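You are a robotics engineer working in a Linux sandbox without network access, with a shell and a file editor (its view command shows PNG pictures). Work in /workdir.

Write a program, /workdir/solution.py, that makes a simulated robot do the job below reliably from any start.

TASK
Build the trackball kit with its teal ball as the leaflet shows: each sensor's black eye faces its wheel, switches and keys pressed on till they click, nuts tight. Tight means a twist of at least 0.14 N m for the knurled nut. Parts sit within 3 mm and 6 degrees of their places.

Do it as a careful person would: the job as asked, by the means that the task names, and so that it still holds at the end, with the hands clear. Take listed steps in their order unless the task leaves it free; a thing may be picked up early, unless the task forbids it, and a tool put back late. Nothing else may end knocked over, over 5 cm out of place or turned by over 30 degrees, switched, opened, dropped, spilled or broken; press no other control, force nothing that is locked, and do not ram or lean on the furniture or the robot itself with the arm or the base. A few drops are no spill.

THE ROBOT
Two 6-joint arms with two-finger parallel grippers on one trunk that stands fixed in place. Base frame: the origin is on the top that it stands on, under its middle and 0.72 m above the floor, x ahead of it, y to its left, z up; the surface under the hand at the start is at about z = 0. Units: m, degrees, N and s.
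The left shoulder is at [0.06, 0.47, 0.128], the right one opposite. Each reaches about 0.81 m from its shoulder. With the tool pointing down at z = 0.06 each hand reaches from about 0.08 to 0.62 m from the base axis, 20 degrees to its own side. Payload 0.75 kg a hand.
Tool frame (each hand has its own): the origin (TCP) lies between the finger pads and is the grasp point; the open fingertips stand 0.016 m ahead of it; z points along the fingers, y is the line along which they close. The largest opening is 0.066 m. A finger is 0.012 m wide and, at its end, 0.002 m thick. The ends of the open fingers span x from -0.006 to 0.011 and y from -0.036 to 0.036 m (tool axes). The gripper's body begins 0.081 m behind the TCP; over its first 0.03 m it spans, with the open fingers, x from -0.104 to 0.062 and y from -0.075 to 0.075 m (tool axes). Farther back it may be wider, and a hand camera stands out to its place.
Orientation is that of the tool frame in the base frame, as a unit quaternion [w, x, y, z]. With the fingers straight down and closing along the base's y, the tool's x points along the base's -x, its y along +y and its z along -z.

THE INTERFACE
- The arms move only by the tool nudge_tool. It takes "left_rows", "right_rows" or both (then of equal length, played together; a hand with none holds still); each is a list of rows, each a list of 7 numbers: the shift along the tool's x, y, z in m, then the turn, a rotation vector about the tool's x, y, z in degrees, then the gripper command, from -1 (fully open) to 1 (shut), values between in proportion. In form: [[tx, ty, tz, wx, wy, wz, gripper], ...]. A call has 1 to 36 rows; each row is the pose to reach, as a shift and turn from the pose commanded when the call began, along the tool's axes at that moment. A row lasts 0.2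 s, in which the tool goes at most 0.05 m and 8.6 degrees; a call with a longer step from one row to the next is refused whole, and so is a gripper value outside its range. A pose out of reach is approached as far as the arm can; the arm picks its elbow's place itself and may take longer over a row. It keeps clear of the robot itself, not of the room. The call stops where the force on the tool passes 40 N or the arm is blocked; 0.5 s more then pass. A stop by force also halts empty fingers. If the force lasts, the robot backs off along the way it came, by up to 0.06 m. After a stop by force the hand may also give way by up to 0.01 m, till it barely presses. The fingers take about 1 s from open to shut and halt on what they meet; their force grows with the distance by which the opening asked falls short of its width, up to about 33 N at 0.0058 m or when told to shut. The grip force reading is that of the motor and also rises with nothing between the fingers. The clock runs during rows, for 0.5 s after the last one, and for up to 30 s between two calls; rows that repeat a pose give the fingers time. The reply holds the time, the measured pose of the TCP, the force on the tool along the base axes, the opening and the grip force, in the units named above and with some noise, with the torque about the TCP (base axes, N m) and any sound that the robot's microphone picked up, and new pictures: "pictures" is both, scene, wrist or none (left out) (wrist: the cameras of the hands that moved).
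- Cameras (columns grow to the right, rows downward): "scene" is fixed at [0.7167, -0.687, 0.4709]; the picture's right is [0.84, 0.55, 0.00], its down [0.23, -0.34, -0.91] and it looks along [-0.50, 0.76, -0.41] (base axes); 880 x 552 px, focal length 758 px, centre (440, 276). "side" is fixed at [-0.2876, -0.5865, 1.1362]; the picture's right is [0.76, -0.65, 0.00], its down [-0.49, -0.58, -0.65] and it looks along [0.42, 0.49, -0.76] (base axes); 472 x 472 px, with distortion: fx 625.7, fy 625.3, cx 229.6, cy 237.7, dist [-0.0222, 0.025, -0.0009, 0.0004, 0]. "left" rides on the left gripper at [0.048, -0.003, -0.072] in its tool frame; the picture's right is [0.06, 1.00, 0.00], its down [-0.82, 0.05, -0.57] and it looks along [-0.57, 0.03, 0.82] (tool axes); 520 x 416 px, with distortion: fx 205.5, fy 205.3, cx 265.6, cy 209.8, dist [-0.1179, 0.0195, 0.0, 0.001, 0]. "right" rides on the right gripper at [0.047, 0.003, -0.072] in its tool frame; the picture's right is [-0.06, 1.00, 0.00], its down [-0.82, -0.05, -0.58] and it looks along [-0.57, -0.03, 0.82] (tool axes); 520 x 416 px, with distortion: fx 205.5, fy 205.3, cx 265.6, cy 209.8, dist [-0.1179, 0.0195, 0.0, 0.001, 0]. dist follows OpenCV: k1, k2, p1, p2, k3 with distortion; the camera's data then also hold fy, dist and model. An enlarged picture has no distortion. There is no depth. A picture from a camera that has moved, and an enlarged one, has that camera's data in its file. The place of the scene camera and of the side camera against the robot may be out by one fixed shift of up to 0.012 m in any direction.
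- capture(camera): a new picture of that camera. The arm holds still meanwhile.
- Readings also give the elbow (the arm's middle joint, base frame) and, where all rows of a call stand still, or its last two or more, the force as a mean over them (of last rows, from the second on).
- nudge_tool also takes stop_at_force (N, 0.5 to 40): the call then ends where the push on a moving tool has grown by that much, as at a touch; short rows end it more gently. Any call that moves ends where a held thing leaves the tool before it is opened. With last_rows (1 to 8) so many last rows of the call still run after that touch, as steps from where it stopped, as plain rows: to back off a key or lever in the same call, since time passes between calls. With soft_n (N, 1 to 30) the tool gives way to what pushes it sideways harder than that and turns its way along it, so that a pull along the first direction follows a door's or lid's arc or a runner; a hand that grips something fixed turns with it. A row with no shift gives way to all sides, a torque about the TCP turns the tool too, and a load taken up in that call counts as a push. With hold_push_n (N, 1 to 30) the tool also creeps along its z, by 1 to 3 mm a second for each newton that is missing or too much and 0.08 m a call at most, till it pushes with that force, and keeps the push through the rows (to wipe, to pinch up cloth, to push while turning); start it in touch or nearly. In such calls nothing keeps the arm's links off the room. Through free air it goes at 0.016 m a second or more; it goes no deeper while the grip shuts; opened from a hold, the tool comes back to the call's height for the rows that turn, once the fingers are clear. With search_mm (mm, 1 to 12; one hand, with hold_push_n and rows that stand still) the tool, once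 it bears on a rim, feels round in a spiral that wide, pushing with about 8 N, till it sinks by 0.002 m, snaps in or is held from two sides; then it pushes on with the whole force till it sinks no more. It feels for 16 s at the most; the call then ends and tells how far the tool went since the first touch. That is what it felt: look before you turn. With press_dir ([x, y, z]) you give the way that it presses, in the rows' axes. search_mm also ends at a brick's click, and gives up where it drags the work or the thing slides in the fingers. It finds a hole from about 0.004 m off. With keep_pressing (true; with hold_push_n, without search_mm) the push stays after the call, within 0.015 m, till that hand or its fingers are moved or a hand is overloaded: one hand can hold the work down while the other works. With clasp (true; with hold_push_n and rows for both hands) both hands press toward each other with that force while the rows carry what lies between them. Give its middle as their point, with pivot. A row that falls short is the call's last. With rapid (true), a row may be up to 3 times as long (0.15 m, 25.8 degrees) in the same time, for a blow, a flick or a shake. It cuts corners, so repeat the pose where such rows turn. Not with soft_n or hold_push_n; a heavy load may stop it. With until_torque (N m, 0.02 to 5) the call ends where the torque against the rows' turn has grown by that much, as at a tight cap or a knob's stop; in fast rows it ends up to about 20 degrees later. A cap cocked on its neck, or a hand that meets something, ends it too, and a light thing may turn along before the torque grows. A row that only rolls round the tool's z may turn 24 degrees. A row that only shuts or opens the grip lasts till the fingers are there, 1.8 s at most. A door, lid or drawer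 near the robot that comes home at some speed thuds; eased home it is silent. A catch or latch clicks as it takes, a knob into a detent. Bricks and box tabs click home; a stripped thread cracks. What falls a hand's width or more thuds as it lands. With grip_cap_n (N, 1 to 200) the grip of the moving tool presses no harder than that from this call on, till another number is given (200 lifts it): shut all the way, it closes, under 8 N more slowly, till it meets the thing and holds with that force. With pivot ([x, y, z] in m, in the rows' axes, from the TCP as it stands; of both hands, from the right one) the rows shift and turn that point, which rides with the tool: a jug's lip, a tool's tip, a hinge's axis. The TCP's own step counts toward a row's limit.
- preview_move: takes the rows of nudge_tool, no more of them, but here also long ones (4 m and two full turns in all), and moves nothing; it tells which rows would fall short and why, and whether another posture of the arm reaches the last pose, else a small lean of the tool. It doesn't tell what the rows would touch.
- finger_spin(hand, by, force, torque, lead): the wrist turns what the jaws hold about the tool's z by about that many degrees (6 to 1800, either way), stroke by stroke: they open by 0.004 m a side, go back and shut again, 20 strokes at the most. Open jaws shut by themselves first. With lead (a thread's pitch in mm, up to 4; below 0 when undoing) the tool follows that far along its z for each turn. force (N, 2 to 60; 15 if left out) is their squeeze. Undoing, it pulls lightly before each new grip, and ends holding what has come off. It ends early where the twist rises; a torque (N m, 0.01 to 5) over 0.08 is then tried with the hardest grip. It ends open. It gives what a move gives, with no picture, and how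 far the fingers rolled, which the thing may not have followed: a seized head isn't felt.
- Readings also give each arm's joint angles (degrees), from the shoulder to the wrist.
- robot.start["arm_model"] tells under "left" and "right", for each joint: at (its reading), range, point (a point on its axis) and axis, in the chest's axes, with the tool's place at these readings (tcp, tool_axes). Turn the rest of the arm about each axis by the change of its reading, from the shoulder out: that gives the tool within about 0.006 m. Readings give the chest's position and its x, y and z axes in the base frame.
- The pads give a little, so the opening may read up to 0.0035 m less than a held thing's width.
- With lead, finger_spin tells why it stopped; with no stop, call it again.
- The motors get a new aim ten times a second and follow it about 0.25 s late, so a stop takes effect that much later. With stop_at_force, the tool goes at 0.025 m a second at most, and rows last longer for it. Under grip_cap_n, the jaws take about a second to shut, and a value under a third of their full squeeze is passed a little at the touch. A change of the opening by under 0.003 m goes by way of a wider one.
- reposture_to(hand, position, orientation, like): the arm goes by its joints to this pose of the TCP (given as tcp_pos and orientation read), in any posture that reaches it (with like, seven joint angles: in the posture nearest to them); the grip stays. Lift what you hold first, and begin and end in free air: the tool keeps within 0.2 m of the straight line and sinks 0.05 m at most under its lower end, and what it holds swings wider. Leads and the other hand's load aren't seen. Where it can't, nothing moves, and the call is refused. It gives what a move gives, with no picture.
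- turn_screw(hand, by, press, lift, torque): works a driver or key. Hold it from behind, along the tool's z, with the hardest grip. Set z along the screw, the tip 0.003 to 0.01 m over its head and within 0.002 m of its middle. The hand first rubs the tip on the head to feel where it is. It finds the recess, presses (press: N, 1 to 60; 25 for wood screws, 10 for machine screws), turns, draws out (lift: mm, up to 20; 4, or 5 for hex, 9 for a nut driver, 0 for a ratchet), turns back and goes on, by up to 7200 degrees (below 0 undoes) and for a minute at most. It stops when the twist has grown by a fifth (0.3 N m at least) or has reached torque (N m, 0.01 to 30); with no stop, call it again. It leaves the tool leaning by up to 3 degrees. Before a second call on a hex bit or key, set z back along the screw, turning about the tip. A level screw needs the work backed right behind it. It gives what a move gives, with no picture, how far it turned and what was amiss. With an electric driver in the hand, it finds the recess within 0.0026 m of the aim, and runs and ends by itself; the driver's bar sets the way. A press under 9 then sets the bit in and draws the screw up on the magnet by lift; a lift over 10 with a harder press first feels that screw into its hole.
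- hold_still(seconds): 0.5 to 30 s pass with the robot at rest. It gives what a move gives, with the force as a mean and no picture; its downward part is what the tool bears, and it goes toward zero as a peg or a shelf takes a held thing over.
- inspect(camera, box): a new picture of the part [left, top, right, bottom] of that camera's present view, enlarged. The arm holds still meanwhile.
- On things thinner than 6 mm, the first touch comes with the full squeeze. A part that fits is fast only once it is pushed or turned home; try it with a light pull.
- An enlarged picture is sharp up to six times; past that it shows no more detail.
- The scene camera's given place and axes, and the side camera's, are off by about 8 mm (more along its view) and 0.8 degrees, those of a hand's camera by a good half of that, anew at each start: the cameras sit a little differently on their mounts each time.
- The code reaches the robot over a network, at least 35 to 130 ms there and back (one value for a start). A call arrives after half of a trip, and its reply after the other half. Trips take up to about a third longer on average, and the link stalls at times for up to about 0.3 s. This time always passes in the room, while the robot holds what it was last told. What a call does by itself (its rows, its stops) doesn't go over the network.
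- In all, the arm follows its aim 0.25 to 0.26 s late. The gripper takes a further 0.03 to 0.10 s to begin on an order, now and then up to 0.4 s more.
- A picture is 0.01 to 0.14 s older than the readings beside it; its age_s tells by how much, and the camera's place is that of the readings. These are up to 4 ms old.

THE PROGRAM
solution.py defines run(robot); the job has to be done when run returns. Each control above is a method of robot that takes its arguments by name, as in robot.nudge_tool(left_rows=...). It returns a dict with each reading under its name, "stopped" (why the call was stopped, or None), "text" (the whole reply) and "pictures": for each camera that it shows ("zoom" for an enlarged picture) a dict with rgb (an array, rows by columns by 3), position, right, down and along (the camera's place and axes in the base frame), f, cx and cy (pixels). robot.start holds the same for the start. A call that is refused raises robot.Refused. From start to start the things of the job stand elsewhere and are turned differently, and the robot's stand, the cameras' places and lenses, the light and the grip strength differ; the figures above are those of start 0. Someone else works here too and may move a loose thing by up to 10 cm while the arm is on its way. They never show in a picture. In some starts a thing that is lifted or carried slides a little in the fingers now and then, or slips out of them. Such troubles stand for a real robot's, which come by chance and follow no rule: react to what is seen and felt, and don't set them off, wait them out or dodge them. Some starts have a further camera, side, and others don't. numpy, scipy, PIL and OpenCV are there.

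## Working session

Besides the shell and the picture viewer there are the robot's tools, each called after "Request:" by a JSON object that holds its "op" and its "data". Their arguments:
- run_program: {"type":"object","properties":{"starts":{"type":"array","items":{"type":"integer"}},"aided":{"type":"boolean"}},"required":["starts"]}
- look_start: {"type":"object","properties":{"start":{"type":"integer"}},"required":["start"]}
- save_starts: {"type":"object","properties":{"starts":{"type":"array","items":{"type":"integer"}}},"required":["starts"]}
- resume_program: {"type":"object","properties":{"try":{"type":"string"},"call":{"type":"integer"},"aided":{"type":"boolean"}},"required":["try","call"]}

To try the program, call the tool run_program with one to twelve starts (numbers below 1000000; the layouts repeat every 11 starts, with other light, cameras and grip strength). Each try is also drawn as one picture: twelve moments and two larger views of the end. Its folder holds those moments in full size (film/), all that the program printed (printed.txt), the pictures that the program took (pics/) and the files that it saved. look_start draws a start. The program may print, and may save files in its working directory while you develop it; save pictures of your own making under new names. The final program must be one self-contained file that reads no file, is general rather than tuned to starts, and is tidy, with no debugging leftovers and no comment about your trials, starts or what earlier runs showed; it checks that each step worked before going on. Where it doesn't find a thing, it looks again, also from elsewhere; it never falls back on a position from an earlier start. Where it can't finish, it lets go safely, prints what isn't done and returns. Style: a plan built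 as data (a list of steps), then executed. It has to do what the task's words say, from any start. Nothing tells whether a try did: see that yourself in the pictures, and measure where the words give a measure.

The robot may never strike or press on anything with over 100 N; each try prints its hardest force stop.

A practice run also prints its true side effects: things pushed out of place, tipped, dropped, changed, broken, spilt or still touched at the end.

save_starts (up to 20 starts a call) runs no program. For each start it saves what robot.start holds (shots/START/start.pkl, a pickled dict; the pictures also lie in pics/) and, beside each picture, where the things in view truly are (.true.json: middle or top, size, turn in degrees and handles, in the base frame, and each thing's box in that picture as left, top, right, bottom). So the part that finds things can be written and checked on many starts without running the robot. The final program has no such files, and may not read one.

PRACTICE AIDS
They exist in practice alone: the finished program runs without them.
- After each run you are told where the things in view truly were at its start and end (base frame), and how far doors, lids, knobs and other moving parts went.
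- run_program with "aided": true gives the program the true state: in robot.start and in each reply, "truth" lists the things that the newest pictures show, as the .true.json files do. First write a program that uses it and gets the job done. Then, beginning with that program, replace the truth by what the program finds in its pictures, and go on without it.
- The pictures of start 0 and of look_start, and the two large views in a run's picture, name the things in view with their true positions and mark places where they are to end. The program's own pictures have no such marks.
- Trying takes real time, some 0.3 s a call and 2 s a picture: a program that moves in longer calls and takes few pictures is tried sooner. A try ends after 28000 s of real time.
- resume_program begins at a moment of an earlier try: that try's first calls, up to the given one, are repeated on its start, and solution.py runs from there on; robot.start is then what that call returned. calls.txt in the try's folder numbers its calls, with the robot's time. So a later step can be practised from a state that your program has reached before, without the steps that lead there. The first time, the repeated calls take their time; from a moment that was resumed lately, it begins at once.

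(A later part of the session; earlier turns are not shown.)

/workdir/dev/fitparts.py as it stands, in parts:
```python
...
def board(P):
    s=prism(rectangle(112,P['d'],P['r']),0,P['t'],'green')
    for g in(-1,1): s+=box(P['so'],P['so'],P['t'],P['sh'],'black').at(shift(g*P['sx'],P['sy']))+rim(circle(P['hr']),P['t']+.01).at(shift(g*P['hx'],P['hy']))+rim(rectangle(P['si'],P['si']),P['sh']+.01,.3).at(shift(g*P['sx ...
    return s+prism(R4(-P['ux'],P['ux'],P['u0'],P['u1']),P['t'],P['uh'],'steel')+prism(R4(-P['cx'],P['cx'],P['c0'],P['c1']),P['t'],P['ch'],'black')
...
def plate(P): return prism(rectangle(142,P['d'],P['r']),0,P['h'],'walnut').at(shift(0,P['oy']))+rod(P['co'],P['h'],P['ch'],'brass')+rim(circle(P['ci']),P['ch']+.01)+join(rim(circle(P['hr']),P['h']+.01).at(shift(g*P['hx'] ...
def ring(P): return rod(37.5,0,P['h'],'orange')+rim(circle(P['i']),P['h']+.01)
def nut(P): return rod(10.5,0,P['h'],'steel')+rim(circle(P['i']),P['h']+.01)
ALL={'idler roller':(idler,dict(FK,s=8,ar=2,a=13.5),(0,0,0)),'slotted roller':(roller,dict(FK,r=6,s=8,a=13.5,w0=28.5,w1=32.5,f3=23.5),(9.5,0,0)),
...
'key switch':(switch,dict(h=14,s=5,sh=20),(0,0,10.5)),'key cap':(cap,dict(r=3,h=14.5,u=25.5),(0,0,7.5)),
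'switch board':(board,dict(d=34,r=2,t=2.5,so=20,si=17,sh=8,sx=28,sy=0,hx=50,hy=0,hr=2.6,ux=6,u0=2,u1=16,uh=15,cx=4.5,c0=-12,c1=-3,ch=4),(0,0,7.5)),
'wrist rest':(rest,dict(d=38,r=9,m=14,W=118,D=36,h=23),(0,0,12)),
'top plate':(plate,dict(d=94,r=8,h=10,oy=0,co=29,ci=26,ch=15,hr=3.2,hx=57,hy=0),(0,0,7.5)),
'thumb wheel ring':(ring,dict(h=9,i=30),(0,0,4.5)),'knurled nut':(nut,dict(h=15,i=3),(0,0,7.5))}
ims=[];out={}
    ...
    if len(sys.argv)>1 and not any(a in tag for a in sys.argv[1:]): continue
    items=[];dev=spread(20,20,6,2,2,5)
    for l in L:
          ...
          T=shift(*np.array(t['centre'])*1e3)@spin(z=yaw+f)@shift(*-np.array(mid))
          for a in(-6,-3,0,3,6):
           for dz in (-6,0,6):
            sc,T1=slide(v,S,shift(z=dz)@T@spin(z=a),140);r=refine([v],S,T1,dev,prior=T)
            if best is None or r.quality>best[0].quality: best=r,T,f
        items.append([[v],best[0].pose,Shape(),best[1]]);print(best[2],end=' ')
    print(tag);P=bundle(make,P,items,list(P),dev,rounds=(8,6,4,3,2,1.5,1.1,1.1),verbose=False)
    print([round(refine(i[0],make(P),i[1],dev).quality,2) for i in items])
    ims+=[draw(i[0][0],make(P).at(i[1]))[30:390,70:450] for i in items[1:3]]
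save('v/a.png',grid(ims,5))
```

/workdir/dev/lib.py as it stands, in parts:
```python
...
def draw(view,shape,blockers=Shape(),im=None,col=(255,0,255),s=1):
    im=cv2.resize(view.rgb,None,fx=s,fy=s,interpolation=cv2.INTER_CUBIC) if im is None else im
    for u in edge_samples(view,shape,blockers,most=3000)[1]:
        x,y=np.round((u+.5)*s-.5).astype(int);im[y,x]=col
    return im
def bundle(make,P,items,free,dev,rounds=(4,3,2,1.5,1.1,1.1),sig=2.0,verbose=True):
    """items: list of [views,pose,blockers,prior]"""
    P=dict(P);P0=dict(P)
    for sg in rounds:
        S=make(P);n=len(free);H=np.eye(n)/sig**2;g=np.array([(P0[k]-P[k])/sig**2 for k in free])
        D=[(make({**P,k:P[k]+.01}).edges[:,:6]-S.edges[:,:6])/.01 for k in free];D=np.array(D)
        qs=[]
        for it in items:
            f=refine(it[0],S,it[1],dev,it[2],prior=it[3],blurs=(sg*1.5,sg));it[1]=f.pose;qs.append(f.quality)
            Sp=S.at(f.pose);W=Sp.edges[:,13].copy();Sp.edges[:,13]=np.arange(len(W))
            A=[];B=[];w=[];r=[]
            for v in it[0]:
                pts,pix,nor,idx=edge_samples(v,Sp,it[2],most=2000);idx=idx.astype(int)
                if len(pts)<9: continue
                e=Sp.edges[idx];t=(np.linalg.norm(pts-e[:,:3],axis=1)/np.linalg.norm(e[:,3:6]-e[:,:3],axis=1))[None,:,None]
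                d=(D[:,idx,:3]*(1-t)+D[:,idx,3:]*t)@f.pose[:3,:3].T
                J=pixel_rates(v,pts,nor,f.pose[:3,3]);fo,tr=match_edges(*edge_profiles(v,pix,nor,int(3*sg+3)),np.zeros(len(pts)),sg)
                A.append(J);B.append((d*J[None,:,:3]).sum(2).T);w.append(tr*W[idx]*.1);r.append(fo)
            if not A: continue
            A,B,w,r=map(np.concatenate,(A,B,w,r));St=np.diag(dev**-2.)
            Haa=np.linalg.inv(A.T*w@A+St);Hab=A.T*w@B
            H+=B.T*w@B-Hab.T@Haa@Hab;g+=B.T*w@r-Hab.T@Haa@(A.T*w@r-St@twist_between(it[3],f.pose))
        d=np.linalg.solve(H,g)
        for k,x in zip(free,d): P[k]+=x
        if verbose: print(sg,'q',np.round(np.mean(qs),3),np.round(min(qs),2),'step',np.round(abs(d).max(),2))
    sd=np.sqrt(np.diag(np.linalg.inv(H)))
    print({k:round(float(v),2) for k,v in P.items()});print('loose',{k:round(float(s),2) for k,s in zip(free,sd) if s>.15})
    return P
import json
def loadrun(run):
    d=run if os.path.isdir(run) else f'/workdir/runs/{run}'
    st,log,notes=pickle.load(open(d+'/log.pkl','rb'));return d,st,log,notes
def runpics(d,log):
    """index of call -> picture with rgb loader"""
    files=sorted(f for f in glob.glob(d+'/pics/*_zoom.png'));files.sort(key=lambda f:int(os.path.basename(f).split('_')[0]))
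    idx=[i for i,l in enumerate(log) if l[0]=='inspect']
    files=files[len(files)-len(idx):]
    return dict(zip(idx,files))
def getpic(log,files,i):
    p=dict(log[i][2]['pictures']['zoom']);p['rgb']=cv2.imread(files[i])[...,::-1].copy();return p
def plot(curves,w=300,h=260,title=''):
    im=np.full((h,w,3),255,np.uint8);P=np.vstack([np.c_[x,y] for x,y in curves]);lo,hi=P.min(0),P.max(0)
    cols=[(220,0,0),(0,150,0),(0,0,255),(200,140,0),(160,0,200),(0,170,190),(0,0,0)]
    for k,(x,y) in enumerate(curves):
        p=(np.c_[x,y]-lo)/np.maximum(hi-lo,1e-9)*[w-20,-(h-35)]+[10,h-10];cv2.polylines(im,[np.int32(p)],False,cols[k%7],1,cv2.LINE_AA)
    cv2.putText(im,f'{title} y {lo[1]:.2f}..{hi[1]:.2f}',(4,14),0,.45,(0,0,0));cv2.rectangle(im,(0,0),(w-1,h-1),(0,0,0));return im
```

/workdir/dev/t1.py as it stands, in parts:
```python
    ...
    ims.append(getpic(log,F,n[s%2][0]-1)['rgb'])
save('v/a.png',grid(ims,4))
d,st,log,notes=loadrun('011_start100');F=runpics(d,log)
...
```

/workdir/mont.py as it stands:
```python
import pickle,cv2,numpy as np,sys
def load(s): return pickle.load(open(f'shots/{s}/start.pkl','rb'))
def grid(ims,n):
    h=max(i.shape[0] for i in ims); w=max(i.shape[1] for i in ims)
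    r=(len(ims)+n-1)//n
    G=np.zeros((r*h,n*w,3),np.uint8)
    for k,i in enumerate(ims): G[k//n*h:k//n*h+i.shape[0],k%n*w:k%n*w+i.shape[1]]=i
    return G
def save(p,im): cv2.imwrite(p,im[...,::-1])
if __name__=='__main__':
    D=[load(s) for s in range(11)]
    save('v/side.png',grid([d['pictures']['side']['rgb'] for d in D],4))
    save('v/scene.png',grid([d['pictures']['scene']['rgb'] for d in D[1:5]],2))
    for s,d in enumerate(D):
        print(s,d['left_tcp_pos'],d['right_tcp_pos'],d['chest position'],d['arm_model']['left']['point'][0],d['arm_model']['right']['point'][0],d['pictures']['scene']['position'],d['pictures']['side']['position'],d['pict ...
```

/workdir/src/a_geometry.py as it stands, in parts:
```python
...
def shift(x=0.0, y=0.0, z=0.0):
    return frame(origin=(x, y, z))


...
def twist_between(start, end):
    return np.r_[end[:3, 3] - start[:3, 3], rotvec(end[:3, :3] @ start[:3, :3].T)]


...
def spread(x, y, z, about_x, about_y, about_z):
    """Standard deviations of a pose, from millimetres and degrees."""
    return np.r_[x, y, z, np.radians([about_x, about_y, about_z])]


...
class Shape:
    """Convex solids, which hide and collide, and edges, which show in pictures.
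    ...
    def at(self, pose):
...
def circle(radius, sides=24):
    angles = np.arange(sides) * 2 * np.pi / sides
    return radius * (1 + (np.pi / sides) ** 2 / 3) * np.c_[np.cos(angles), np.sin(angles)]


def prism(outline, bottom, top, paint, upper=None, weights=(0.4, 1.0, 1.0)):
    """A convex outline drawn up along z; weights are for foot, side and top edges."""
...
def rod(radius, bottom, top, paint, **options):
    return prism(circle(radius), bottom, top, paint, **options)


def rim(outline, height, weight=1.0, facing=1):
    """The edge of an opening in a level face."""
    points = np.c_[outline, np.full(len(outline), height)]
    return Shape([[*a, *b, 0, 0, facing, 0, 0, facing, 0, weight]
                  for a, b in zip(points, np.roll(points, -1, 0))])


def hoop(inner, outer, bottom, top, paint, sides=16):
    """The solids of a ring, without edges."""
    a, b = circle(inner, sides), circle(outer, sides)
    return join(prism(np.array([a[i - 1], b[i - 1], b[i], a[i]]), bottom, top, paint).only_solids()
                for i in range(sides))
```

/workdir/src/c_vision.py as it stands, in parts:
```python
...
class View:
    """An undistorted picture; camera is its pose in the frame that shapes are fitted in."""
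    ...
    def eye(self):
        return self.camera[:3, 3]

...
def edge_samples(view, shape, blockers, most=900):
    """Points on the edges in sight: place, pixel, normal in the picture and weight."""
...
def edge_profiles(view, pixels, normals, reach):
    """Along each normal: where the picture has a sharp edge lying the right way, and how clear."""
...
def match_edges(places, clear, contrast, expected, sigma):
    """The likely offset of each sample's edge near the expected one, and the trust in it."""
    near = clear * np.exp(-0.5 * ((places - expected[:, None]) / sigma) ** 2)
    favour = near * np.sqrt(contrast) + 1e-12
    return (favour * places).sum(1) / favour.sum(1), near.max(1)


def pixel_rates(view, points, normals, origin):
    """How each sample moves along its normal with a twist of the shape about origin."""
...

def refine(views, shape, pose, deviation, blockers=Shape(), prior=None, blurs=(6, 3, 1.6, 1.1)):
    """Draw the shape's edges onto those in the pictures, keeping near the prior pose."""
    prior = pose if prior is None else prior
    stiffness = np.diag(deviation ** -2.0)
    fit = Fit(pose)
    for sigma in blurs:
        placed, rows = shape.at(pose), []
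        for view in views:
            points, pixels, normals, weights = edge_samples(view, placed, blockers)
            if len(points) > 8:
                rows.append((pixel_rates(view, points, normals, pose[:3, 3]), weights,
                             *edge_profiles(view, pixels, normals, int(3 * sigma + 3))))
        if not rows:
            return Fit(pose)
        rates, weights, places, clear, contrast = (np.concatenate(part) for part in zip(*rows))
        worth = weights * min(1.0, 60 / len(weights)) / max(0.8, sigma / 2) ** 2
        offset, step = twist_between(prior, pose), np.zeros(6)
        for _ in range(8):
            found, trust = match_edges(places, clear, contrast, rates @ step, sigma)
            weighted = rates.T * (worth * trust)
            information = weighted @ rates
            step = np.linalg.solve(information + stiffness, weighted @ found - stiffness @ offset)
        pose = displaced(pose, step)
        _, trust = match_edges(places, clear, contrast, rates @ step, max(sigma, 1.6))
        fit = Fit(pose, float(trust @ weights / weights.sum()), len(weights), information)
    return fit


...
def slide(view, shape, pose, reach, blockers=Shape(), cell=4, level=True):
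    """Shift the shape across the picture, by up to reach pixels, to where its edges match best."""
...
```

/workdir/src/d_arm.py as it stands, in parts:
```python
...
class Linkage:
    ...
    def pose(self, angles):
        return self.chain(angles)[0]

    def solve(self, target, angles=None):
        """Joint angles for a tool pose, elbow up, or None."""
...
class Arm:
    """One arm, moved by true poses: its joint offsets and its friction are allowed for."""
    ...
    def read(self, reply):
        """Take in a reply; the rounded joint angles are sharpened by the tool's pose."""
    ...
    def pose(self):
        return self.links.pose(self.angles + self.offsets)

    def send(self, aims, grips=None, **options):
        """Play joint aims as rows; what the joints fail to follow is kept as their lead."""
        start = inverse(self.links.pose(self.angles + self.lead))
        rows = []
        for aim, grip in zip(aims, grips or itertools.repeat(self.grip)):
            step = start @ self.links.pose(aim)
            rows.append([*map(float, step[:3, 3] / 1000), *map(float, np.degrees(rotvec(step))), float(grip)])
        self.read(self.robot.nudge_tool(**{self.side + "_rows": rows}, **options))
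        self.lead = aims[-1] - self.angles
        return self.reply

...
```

View /workdir/v/a.png

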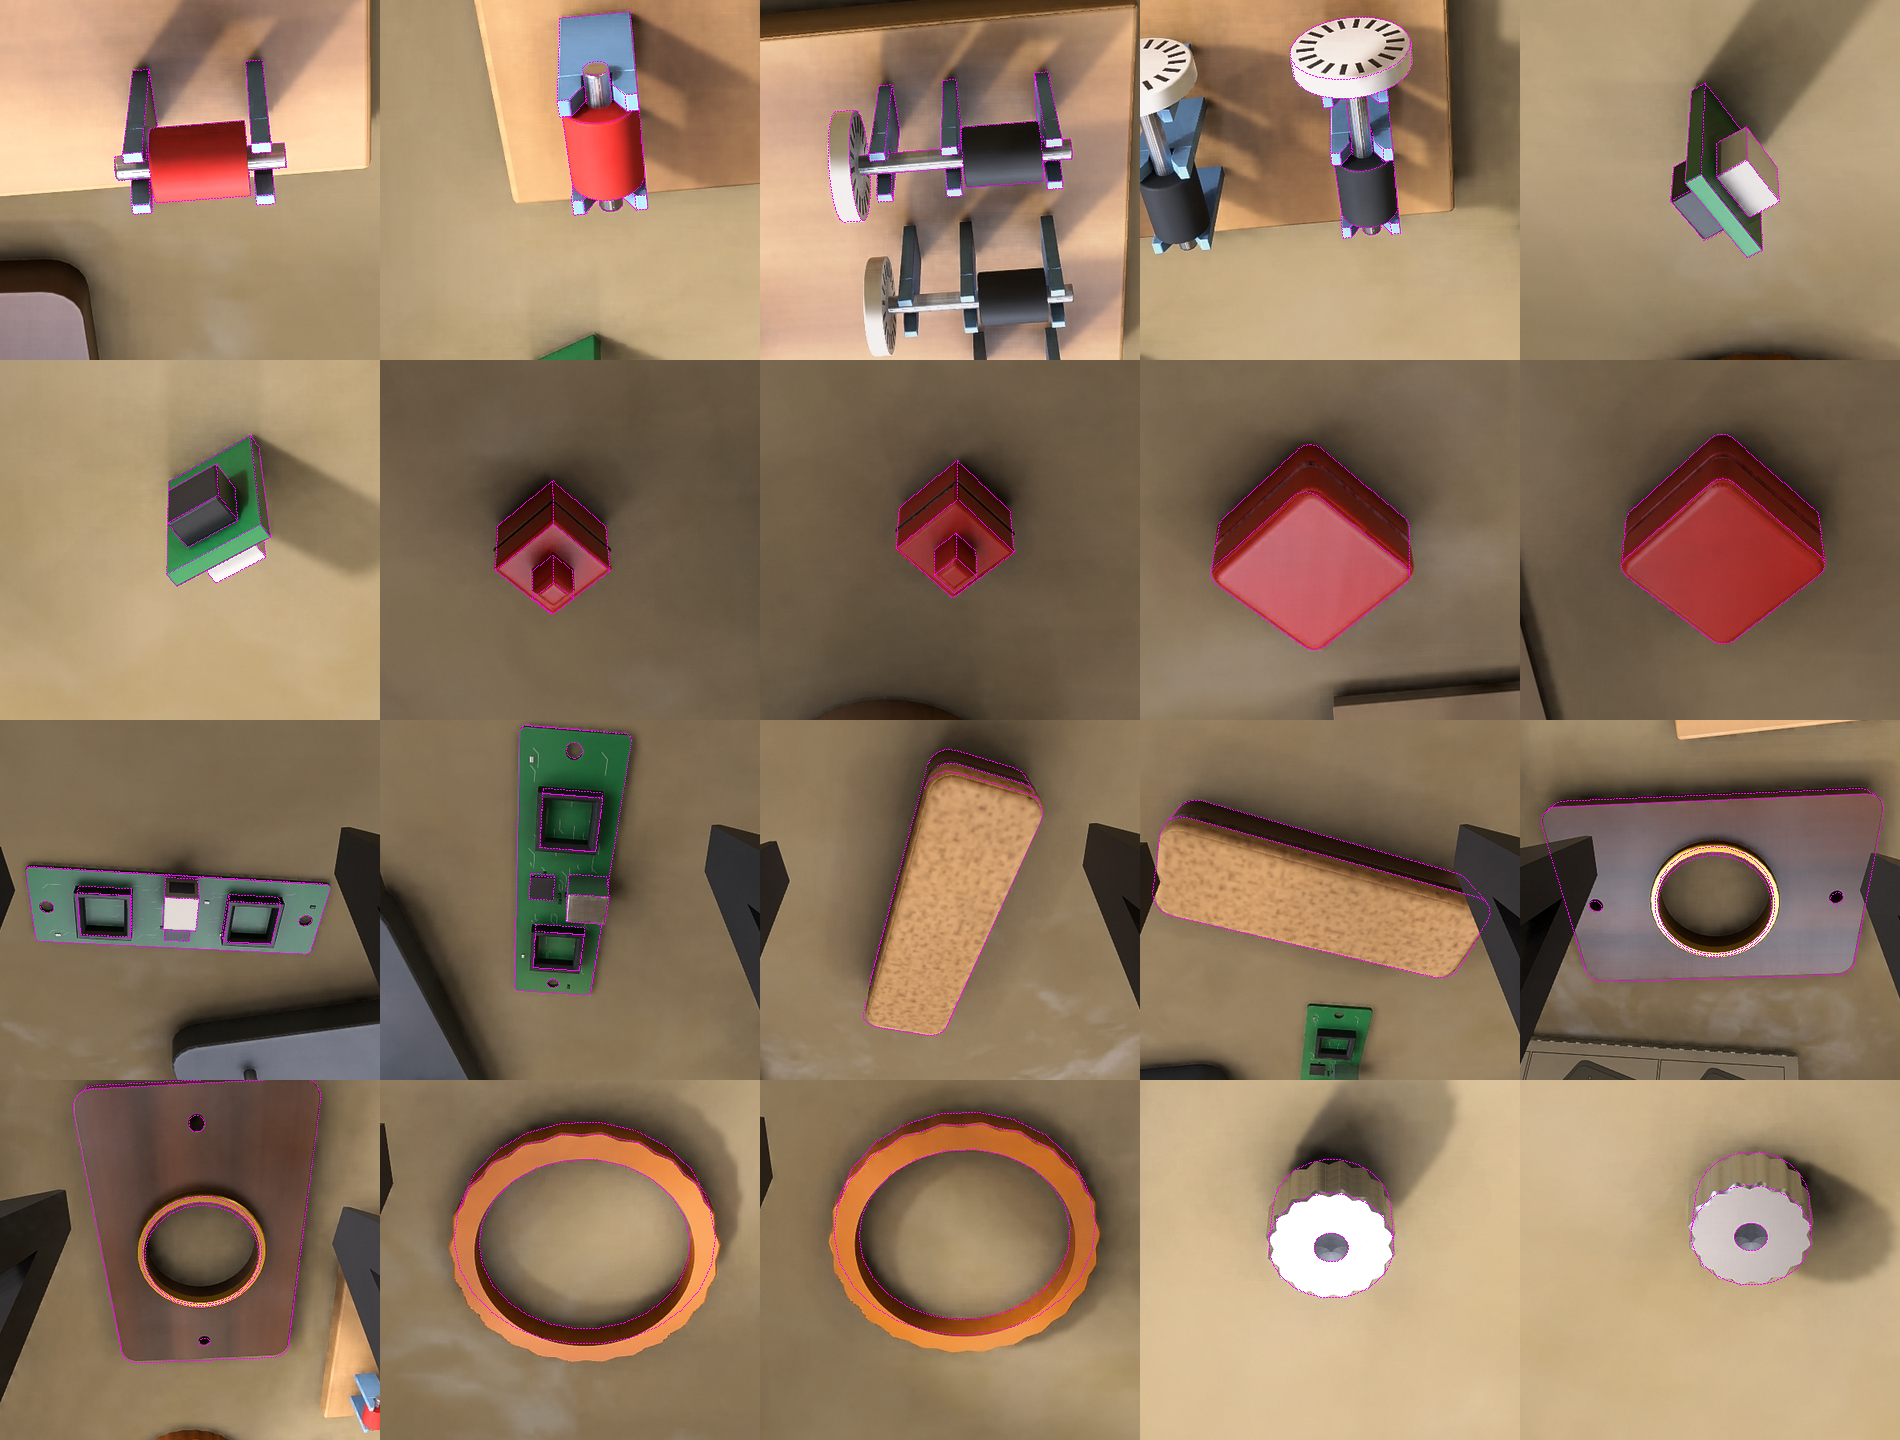

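```bash
cd /workdir && python - <<'EOF'
import re
s=open('src/c_vision.py').read()
s=s.replace('''def refine(views, shape, pose, deviation, blockers=Shape(), prior=None, blurs=(6, 3, 1.6, 1.1)):
    """Draw the shape's edges onto those in the pictures, keeping near the prior pose."""''','''def refine(sights, pose, deviation, prior=None, blurs=(6, 3, 1.6, 1.1)):
    """Draw a shape's edges onto those in the pictures, keeping near the prior pose.

    Each sight is a view, the shape to fit in it and the solids that may hide it.
    """''')
s=s.replace('''        placed, rows = shape.at(pose), []
        for view in views:
            points, pixels, normals, weights = edge_samples(view, placed, blockers)''','''        rows = []
        for view, shape, blockers in sights:
            points, pixels, normals, weights = edge_samples(view, shape.at(pose), blockers)''')
open('src/c_vision.py','w').write(s)
s=open('dev/lib.py').read()
a=s.index('def bundle');b=s.index('import json')
s=s[:a]+'''def bundle(make,P,items,free,dev,rounds=(4,3,2,1.5,1.1,1.1),sig=2.0,verbose=False):
    """items: list of [[(view,arg,blockers)],pose,prior]"""
    P=dict(P);P0=dict(P)
    for sg in rounds:
        n=len(free);H=np.eye(n)/sig**2;g=np.array([(P0[k]-P[k])/sig**2 for k in free]);C={}
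        def get(arg):
            if arg not in C:
                mk=(lambda P:make(P)) if arg is None else (lambda P:make(P,arg))
                S=mk(P);C[arg]=S,np.array([(mk({**P,k:P[k]+.01}).edges[:,:6]-S.edges[:,:6])/.01 for k in free])
            return C[arg]
        qs=[]
        for it in items:
            f=refine([(v,get(a)[0],b) for v,a,b in it[0]],it[1],dev,prior=it[2],blurs=(sg*1.5,sg));it[1]=f.pose;qs.append(f.quality)
            A=[];B=[];w=[];r=[]
            for v,a,b in it[0]:
                S,D=get(a);Sp=S.at(f.pose);W=Sp.edges[:,13].copy();Sp.edges[:,13]=np.arange(len(W))
                pts,pix,nor,idx=edge_samples(v,Sp,b,most=2000);idx=idx.astype(int)
                if len(pts)<9: continue
                e=Sp.edges[idx];t=(np.linalg.norm(pts-e[:,:3],axis=1)/np.linalg.norm(e[:,3:6]-e[:,:3],axis=1))[None,:,None]
                d=(D[:,idx,:3]*(1-t)+D[:,idx,3:]*t)@f.pose[:3,:3].T
                J=pixel_rates(v,pts,nor,f.pose[:3,3]);fo,tr=match_edges(*edge_profiles(v,pix,nor,int(3*sg+3)),np.zeros(len(pts)),sg)
                A.append(J);B.append((d*J[None,:,:3]).sum(2).T);w.append(tr*W[idx]*.1);r.append(fo)
            if not A: continue
            A,B,w,r=map(np.concatenate,(A,B,w,r));St=np.diag(dev**-2.)
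            Haa=np.linalg.inv(A.T*w@A+St);Hab=A.T*w@B
            H+=B.T*w@B-Hab.T@Haa@Hab;g+=B.T*w@r-Hab.T@Haa@(A.T*w@r-St@twist_between(it[2],f.pose))
        d=np.linalg.solve(H,g)
        for k,x in zip(free,d): P[k]+=x
        if verbose: print(sg,'q',np.round(np.mean(qs),3),np.round(min(qs),2),'step',np.round(abs(d).max(),2))
    sd=np.sqrt(np.diag(np.linalg.inv(H)))
    print('q',np.round(np.mean(qs),2),np.round(min(qs),2),{k:round(float(v),2) for k,v in P.items()},'loose',{k:round(float(s),2) for k,s in zip(free,sd) if s>.15})
    return P
'''+s[b:]
open('dev/lib.py','w').write(s)
s=open('dev/fitparts.py').read()
s=s.replace("refine([v],S,T1,dev,prior=T)","refine([(v,S,Shape())],T1,dev,prior=T)").replace("items.append([[v],best[0].pose,Shape(),best[1]])","items.append([[(v,None,Shape())],best[0].pose,best[1]])")
s=s.replace("    print([round(refine(i[0],make(P),i[1],dev).quality,2) for i in items])\n","").replace("draw(i[0][0],make(P).at(i[1]))[30:390,70:450] for i in items[1:3]","draw(i[0][0][0],make(P).at(i[1]))[10:400,60:460] for i in items[:3:2]").replace("grid(ims,5)","grid(ims,4)")
s=s.replace("for a in(-6,-3,0,3,6)","for a in(-9,-6,-3,0,3,6,9)").replace("dev=spread(20,20,6,2,2,5)","dev=spread(20,20,6,1.5,1.5,10)")
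s=s.replace("def ring(P): return rod(37.5,0,P['h'],'orange')+rim(circle(P['i']),P['h']+.01)","""def teeth(R,r,n):
    a=np.arange(2*n)*np.pi/n;return np.c_[np.cos(a),np.sin(a)]*np.tile([R,r],n)[:,None]
def ring(P): return hoop(P['i'],P['r'],0,P['h'],'orange',24)+rim(circle(P['i'],48),P['h']+.01)+rim(teeth(38,P['r'],24),P['h']+.01)+rim(teeth(38,P['r'],24),0,.3)+rim(circle(P['j'],48),0,.3)""")
s=s.replace("def nut(P): return rod(10.5,0,P['h'],'steel')+rim(circle(P['i']),P['h']+.01)","def nut(P): return rod(10.5,0,P['h'],'steel',weights=(.3,.3,0))+rim(circle(P['i']),P['h']+.01)+rim(teeth(11,P['r'],16),P['h']+.01)")
s=s.replace("dict(h=9,i=30)","dict(h=9,i=31,j=30.5,r=37)").replace("dict(h=15,i=3)","dict(h=15,i=3,r=10)").replace("co=29,ci=26","co=30,ci=27").replace("t=2.5,so=20,si=17,sh=8","t=1.6,so=19.5,si=16.5,sh=7")
open('dev/fitparts.py','w').write(s)
EOF
cat > dev/fitfingers.py <<'EOF'
from lib import *
class R: pass
def R4(x0,x1,y0,y1): return np.array([[x1,y1],[x0,y1],[x0,y0],[x1,y0]])
def make(P,w):
    s=Shape()
    for g in(1,-1):
        y=lambda a,b:sorted([g*(w/2+a),g*(w/2+b)])
        s+=prism(R4(-P['xb'],P['xa'],*y(P['yi'],P['yo'])),-14,16,'finger',upper=R4(-P['xt'],P['xt'],*y(P['ti'],P['to'])),weights=(0,1,2))
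    return s
P=dict(xb=15,xa=15,yi=1.8,yo=14,ti=0,to=1.5,xt=6);items=[];dev=spread(4,4,4,.4,.4,.4)
for s in range(100,111):
    d,st,log,notes=loadrun(f'011_start{s}');F=runpics(d,log);r=R();r.start=st
    for h in('left','right'):
        a=Arm(r,h);n=[x for x in notes if x[1]=='fingers' and x[2]==h]
        sg=[(View(getpic(log,F,x[0]-1),a.given_mount),round(x[3],1),Shape()) for x in n];best=None
        for dz in(-6,-3,0,3,6):
            sc,T=slide(sg[1][0],make(P,sg[1][1]),shift(*dz*a.given_mount[:3,2]),70,level=False)
            f=refine([(v,make(P,w),b) for v,w,b in sg],T,dev,prior=np.eye(4),blurs=(10,6,3,2))
            if best is None or f.quality>best.quality: best=f
        items.append([sg,best.pose,np.eye(4)])
        if s<103: print([x[1] for x in sg],a.given_mount[:3,3])
P=bundle(make,P,items,list(P),dev,rounds=(8,6,4,3,2,1.5,1.1,1.1))
T=np.array([twist_between(np.eye(4),i[1])*[1,1,1,57,57,57] for i in items]);print(T.mean(0),T.std(0),abs(T).max(0))
save('v/b.png',grid([draw(v,make(P,w).at(items[k][1])) for k in(0,5) for v,w,b in items[k][0]],3))
EOF
python dev/fitparts.py board plate ring nut & python dev/fitfingers.py > /tmp/ff.txt; wait; cat /tmp/ff.txt
```

```text
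0 0 0 0 0 switch board
q 0.83 0.79 {'d': 33.96, 'r': 2.12, 't': 0.28, 'so': 19.11, 'si': 19.01, 'sh': 4.84, 'sx': 27.72, 'sy': 0.62, 'hx': 50.01, 'hy': -0.05, 'hr': 2.43, 'ux': 5.89, 'u0': 2.12, 'u1': 16.0, 'uh': 13.68, 'cx': 5.03, 'c0': -11.9, 'c1': -2.46, 'ch': 2.08} loose {'r': 0.36, 't': 0.25, 'sh': 0.26, 'u0': 0.16, 'uh': 0.31, 'c0': 0.17, 'c1': 0.27, 'ch': 0.38}
0 180 180 180 0 top plate
q 0.72 0.68 {'d': 94.16, 'r': 7.91, 'h': 10.23, 'oy': -0.56, 'co': 27.68, 'ci': 27.61, 'ch': 9.88, 'hr': 2.97, 'hx': 57.18, 'hy': -0.46} loose {'r': 0.34, 'h': 0.64, 'ch': 0.64, 'hy': 0.15}
0 180 0 0 0 thumb wheel ring
q 0.89 0.87 {'h': 8.47, 'i': 30.76, 'j': 30.8, 'r': 37.03} loose {'h': 0.18}
0 0 180 0 180 knurled nut
q 0.71 0.62 {'h': 12.15, 'i': 2.92, 'r': 9.99} loose {'h': 0.43}
[65.8, 30.0, 6.2] [ 47.69  -2.25 -72.22]
[66.0, 29.9, 6.3] [ 47.01   3.49 -71.8 ]
[65.8, 29.9, 5.7] [ 46.91  -2.14 -72.68]
[66.1, 30.0, 6.0] [ 46.6    3.05 -71.62]
[66.0, 30.1, 6.0] [ 47.01  -3.08 -72.93]
[65.8, 30.0, 6.1] [ 47.42   2.   -72.16]
q 0.86 0.81 {'xb': 15.84, 'xa': 10.85, 'yi': 2.96, 'yo': 15.06, 'ti': -0.07, 'to': 1.43, 'xt': 5.0} loose {}
[ 3.96  0.27 -0.24  0.03  0.01 -0.06] [2.92 3.7  5.67 0.24 0.2  0.19] [ 8.98  7.67 10.72  0.5   0.53  0.54]
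```

View /workdir/v/a.png

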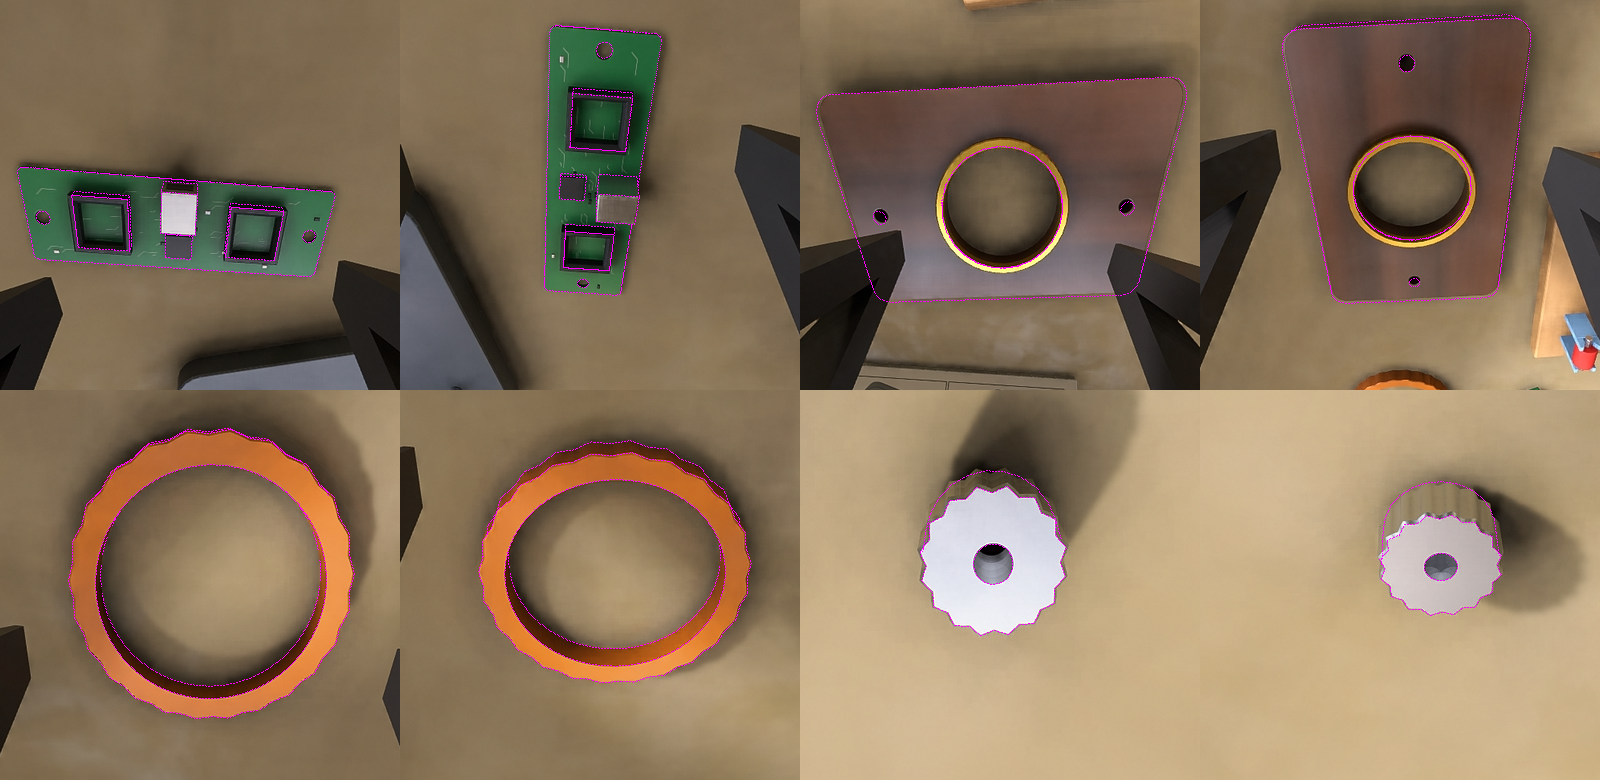

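View /workdir/v/b.png

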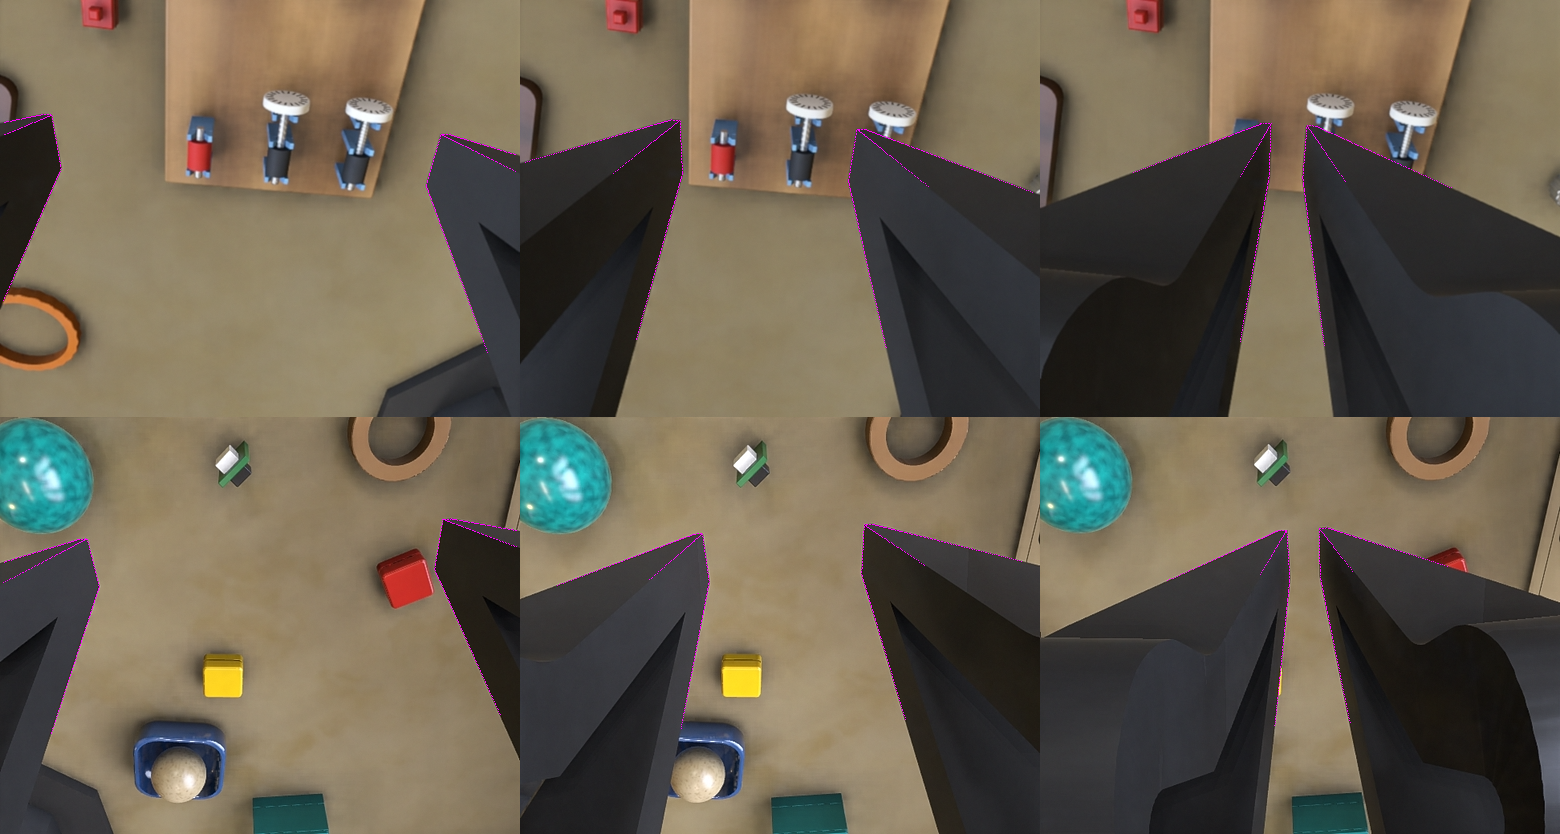

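```bash
cd /workdir && cat > dev/t4.py <<'EOF'
from lib import *
ims=[]
for run in ('012_start100','012_start101'):
  d,st,log,notes=loadrun(run)
  for h in('left','right'):
    for j in range(6):
        n=[x for x in notes if x[2]==j];k=np.array([x[3] for x in n]);Q=np.array([x[4][h] for x in n])
        ims.append(plot([(k[s],Q[s,4]) for s in(slice(0,7),slice(6,21),slice(20,None))],w=250,h=160,title=f'{h} j{j}'))
save('v/a.png',grid(ims,6))
print(log[-3][2]['text'])
EOF
python dev/t4.py; sed -i "s/rounds=(8,6,4,3,2,1.5,1.1,1.1)/rounds=(2,1.5,1.5,1.1,1.1,1.1)/; s/co=30,ci=27/co=30.2,ci=27.6/; s/so=19.5,si=16.5,sh=7/so=19.2,si=18,su=21.5,sh=8/; s/box(P\['so'\],P\['so'\],P\['t'\],P\['sh'\],'black')/box(P['so'],P['so'],P['t'],P['sh'],'black',upper=rectangle(P['su'],P['su']))/; s/items,list(P),dev/items,[k for k in P if k not in('t','h')],dev/" dev/fitparts.py; python dev/fitparts.py board plate
```

```text
time: 206.0
left_tcp_pos: [0.3991, 0.2209, 0.1497]
left_orientation: [-0.003, 0.421, 0.907, 0.0]
left_force: [-3.5, 2.7, -1.1]
left_ft_torque: [-0.11, -0.06, -0.12]
left_gripper_width: 0.0658
left_gripper_force: 0.0
left_joint angles: [36.3, 13.4, 0.0, 87.5, 0.1, 79.5, -13.7]
left_elbow: [0.1632, 0.3963, 0.4071]
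right_tcp_pos: [0.3995, -0.218, 0.1489]
right_orientation: [-0.001, -0.423, 0.906, 0.005]
right_force: [3.7, 2.6, 0.7]
right_ft_torque: [-0.07, 0.06, 0.07]
right_gripper_width: 0.0661
right_gripper_force: 0.0
right_joint angles: [36.3, 13.6, 0.0, 87.4, 0.6, 79.1, -13.9]
right_elbow: [0.1632, -0.3941, 0.409]
left joints allow a turn about the tool's z of: [160.0, -180.0]
right joints allow a turn about the tool's z of: [180.0, -160.0]
chest position: [-0.0002, -0.0002, 0.128]
chest axes: [[1.0, 0.0, 0.0], [0.0, 1.0, 0.0], [0.0, 0.0, 1.0]]
0 0 0 0 0 switch board
q 0.86 0.83 {'d': 33.83, 'r': 2.12, 't': 1.6, 'so': 20.34, 'si': 17.27, 'su': 20.64, 'sh': 6.99, 'sx': 28.01, 'sy': -0.04, 'hx': 50.03, 'hy': -0.06, 'hr': 2.44, 'ux': 5.9, 'u0': 2.03, 'u1': 15.89, 'uh': 14.6, 'cx': 5.01, 'c0': -11.92, 'c1': -3.08, 'ch': 3.14} loose {'r': 0.35, 'so': 0.2, 'u0': 0.15, 'uh': 0.22, 'c0': 0.17, 'c1': 0.17, 'ch': 0.3}
0 180 180 180 180 top plate
q 0.81 0.77 {'d': 93.87, 'r': 7.7, 'h': 10.0, 'oy': 0.03, 'co': 29.85, 'ci': 26.62, 'ch': 14.85, 'hr': 2.98, 'hx': 57.11, 'hy': -0.04} loose {'r': 0.29}
```

View /workdir/v/a.png

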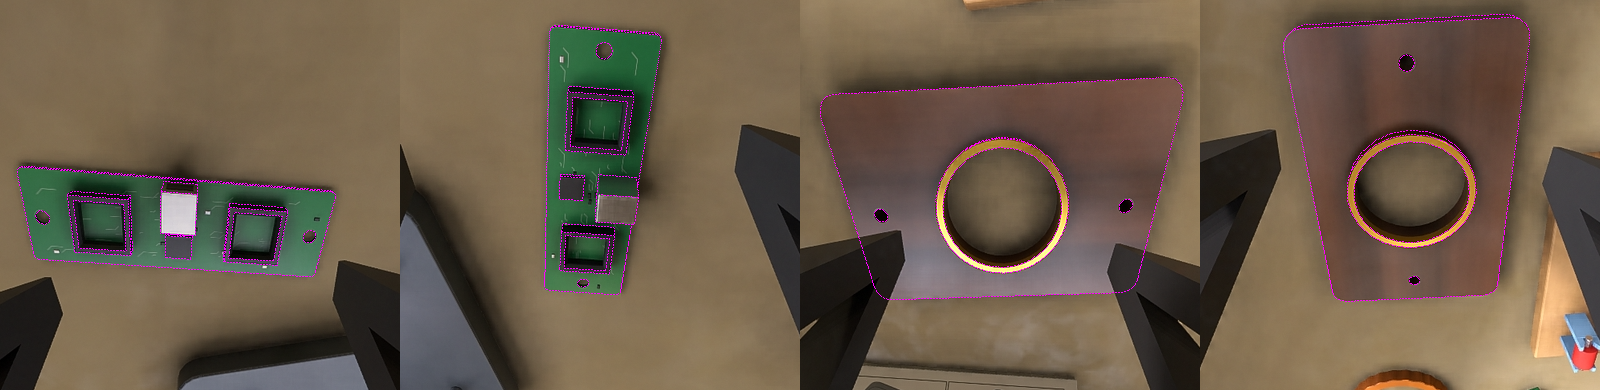

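```bash
cd /workdir && python dev/t4.py >/dev/null
```

```text
(no output)
```

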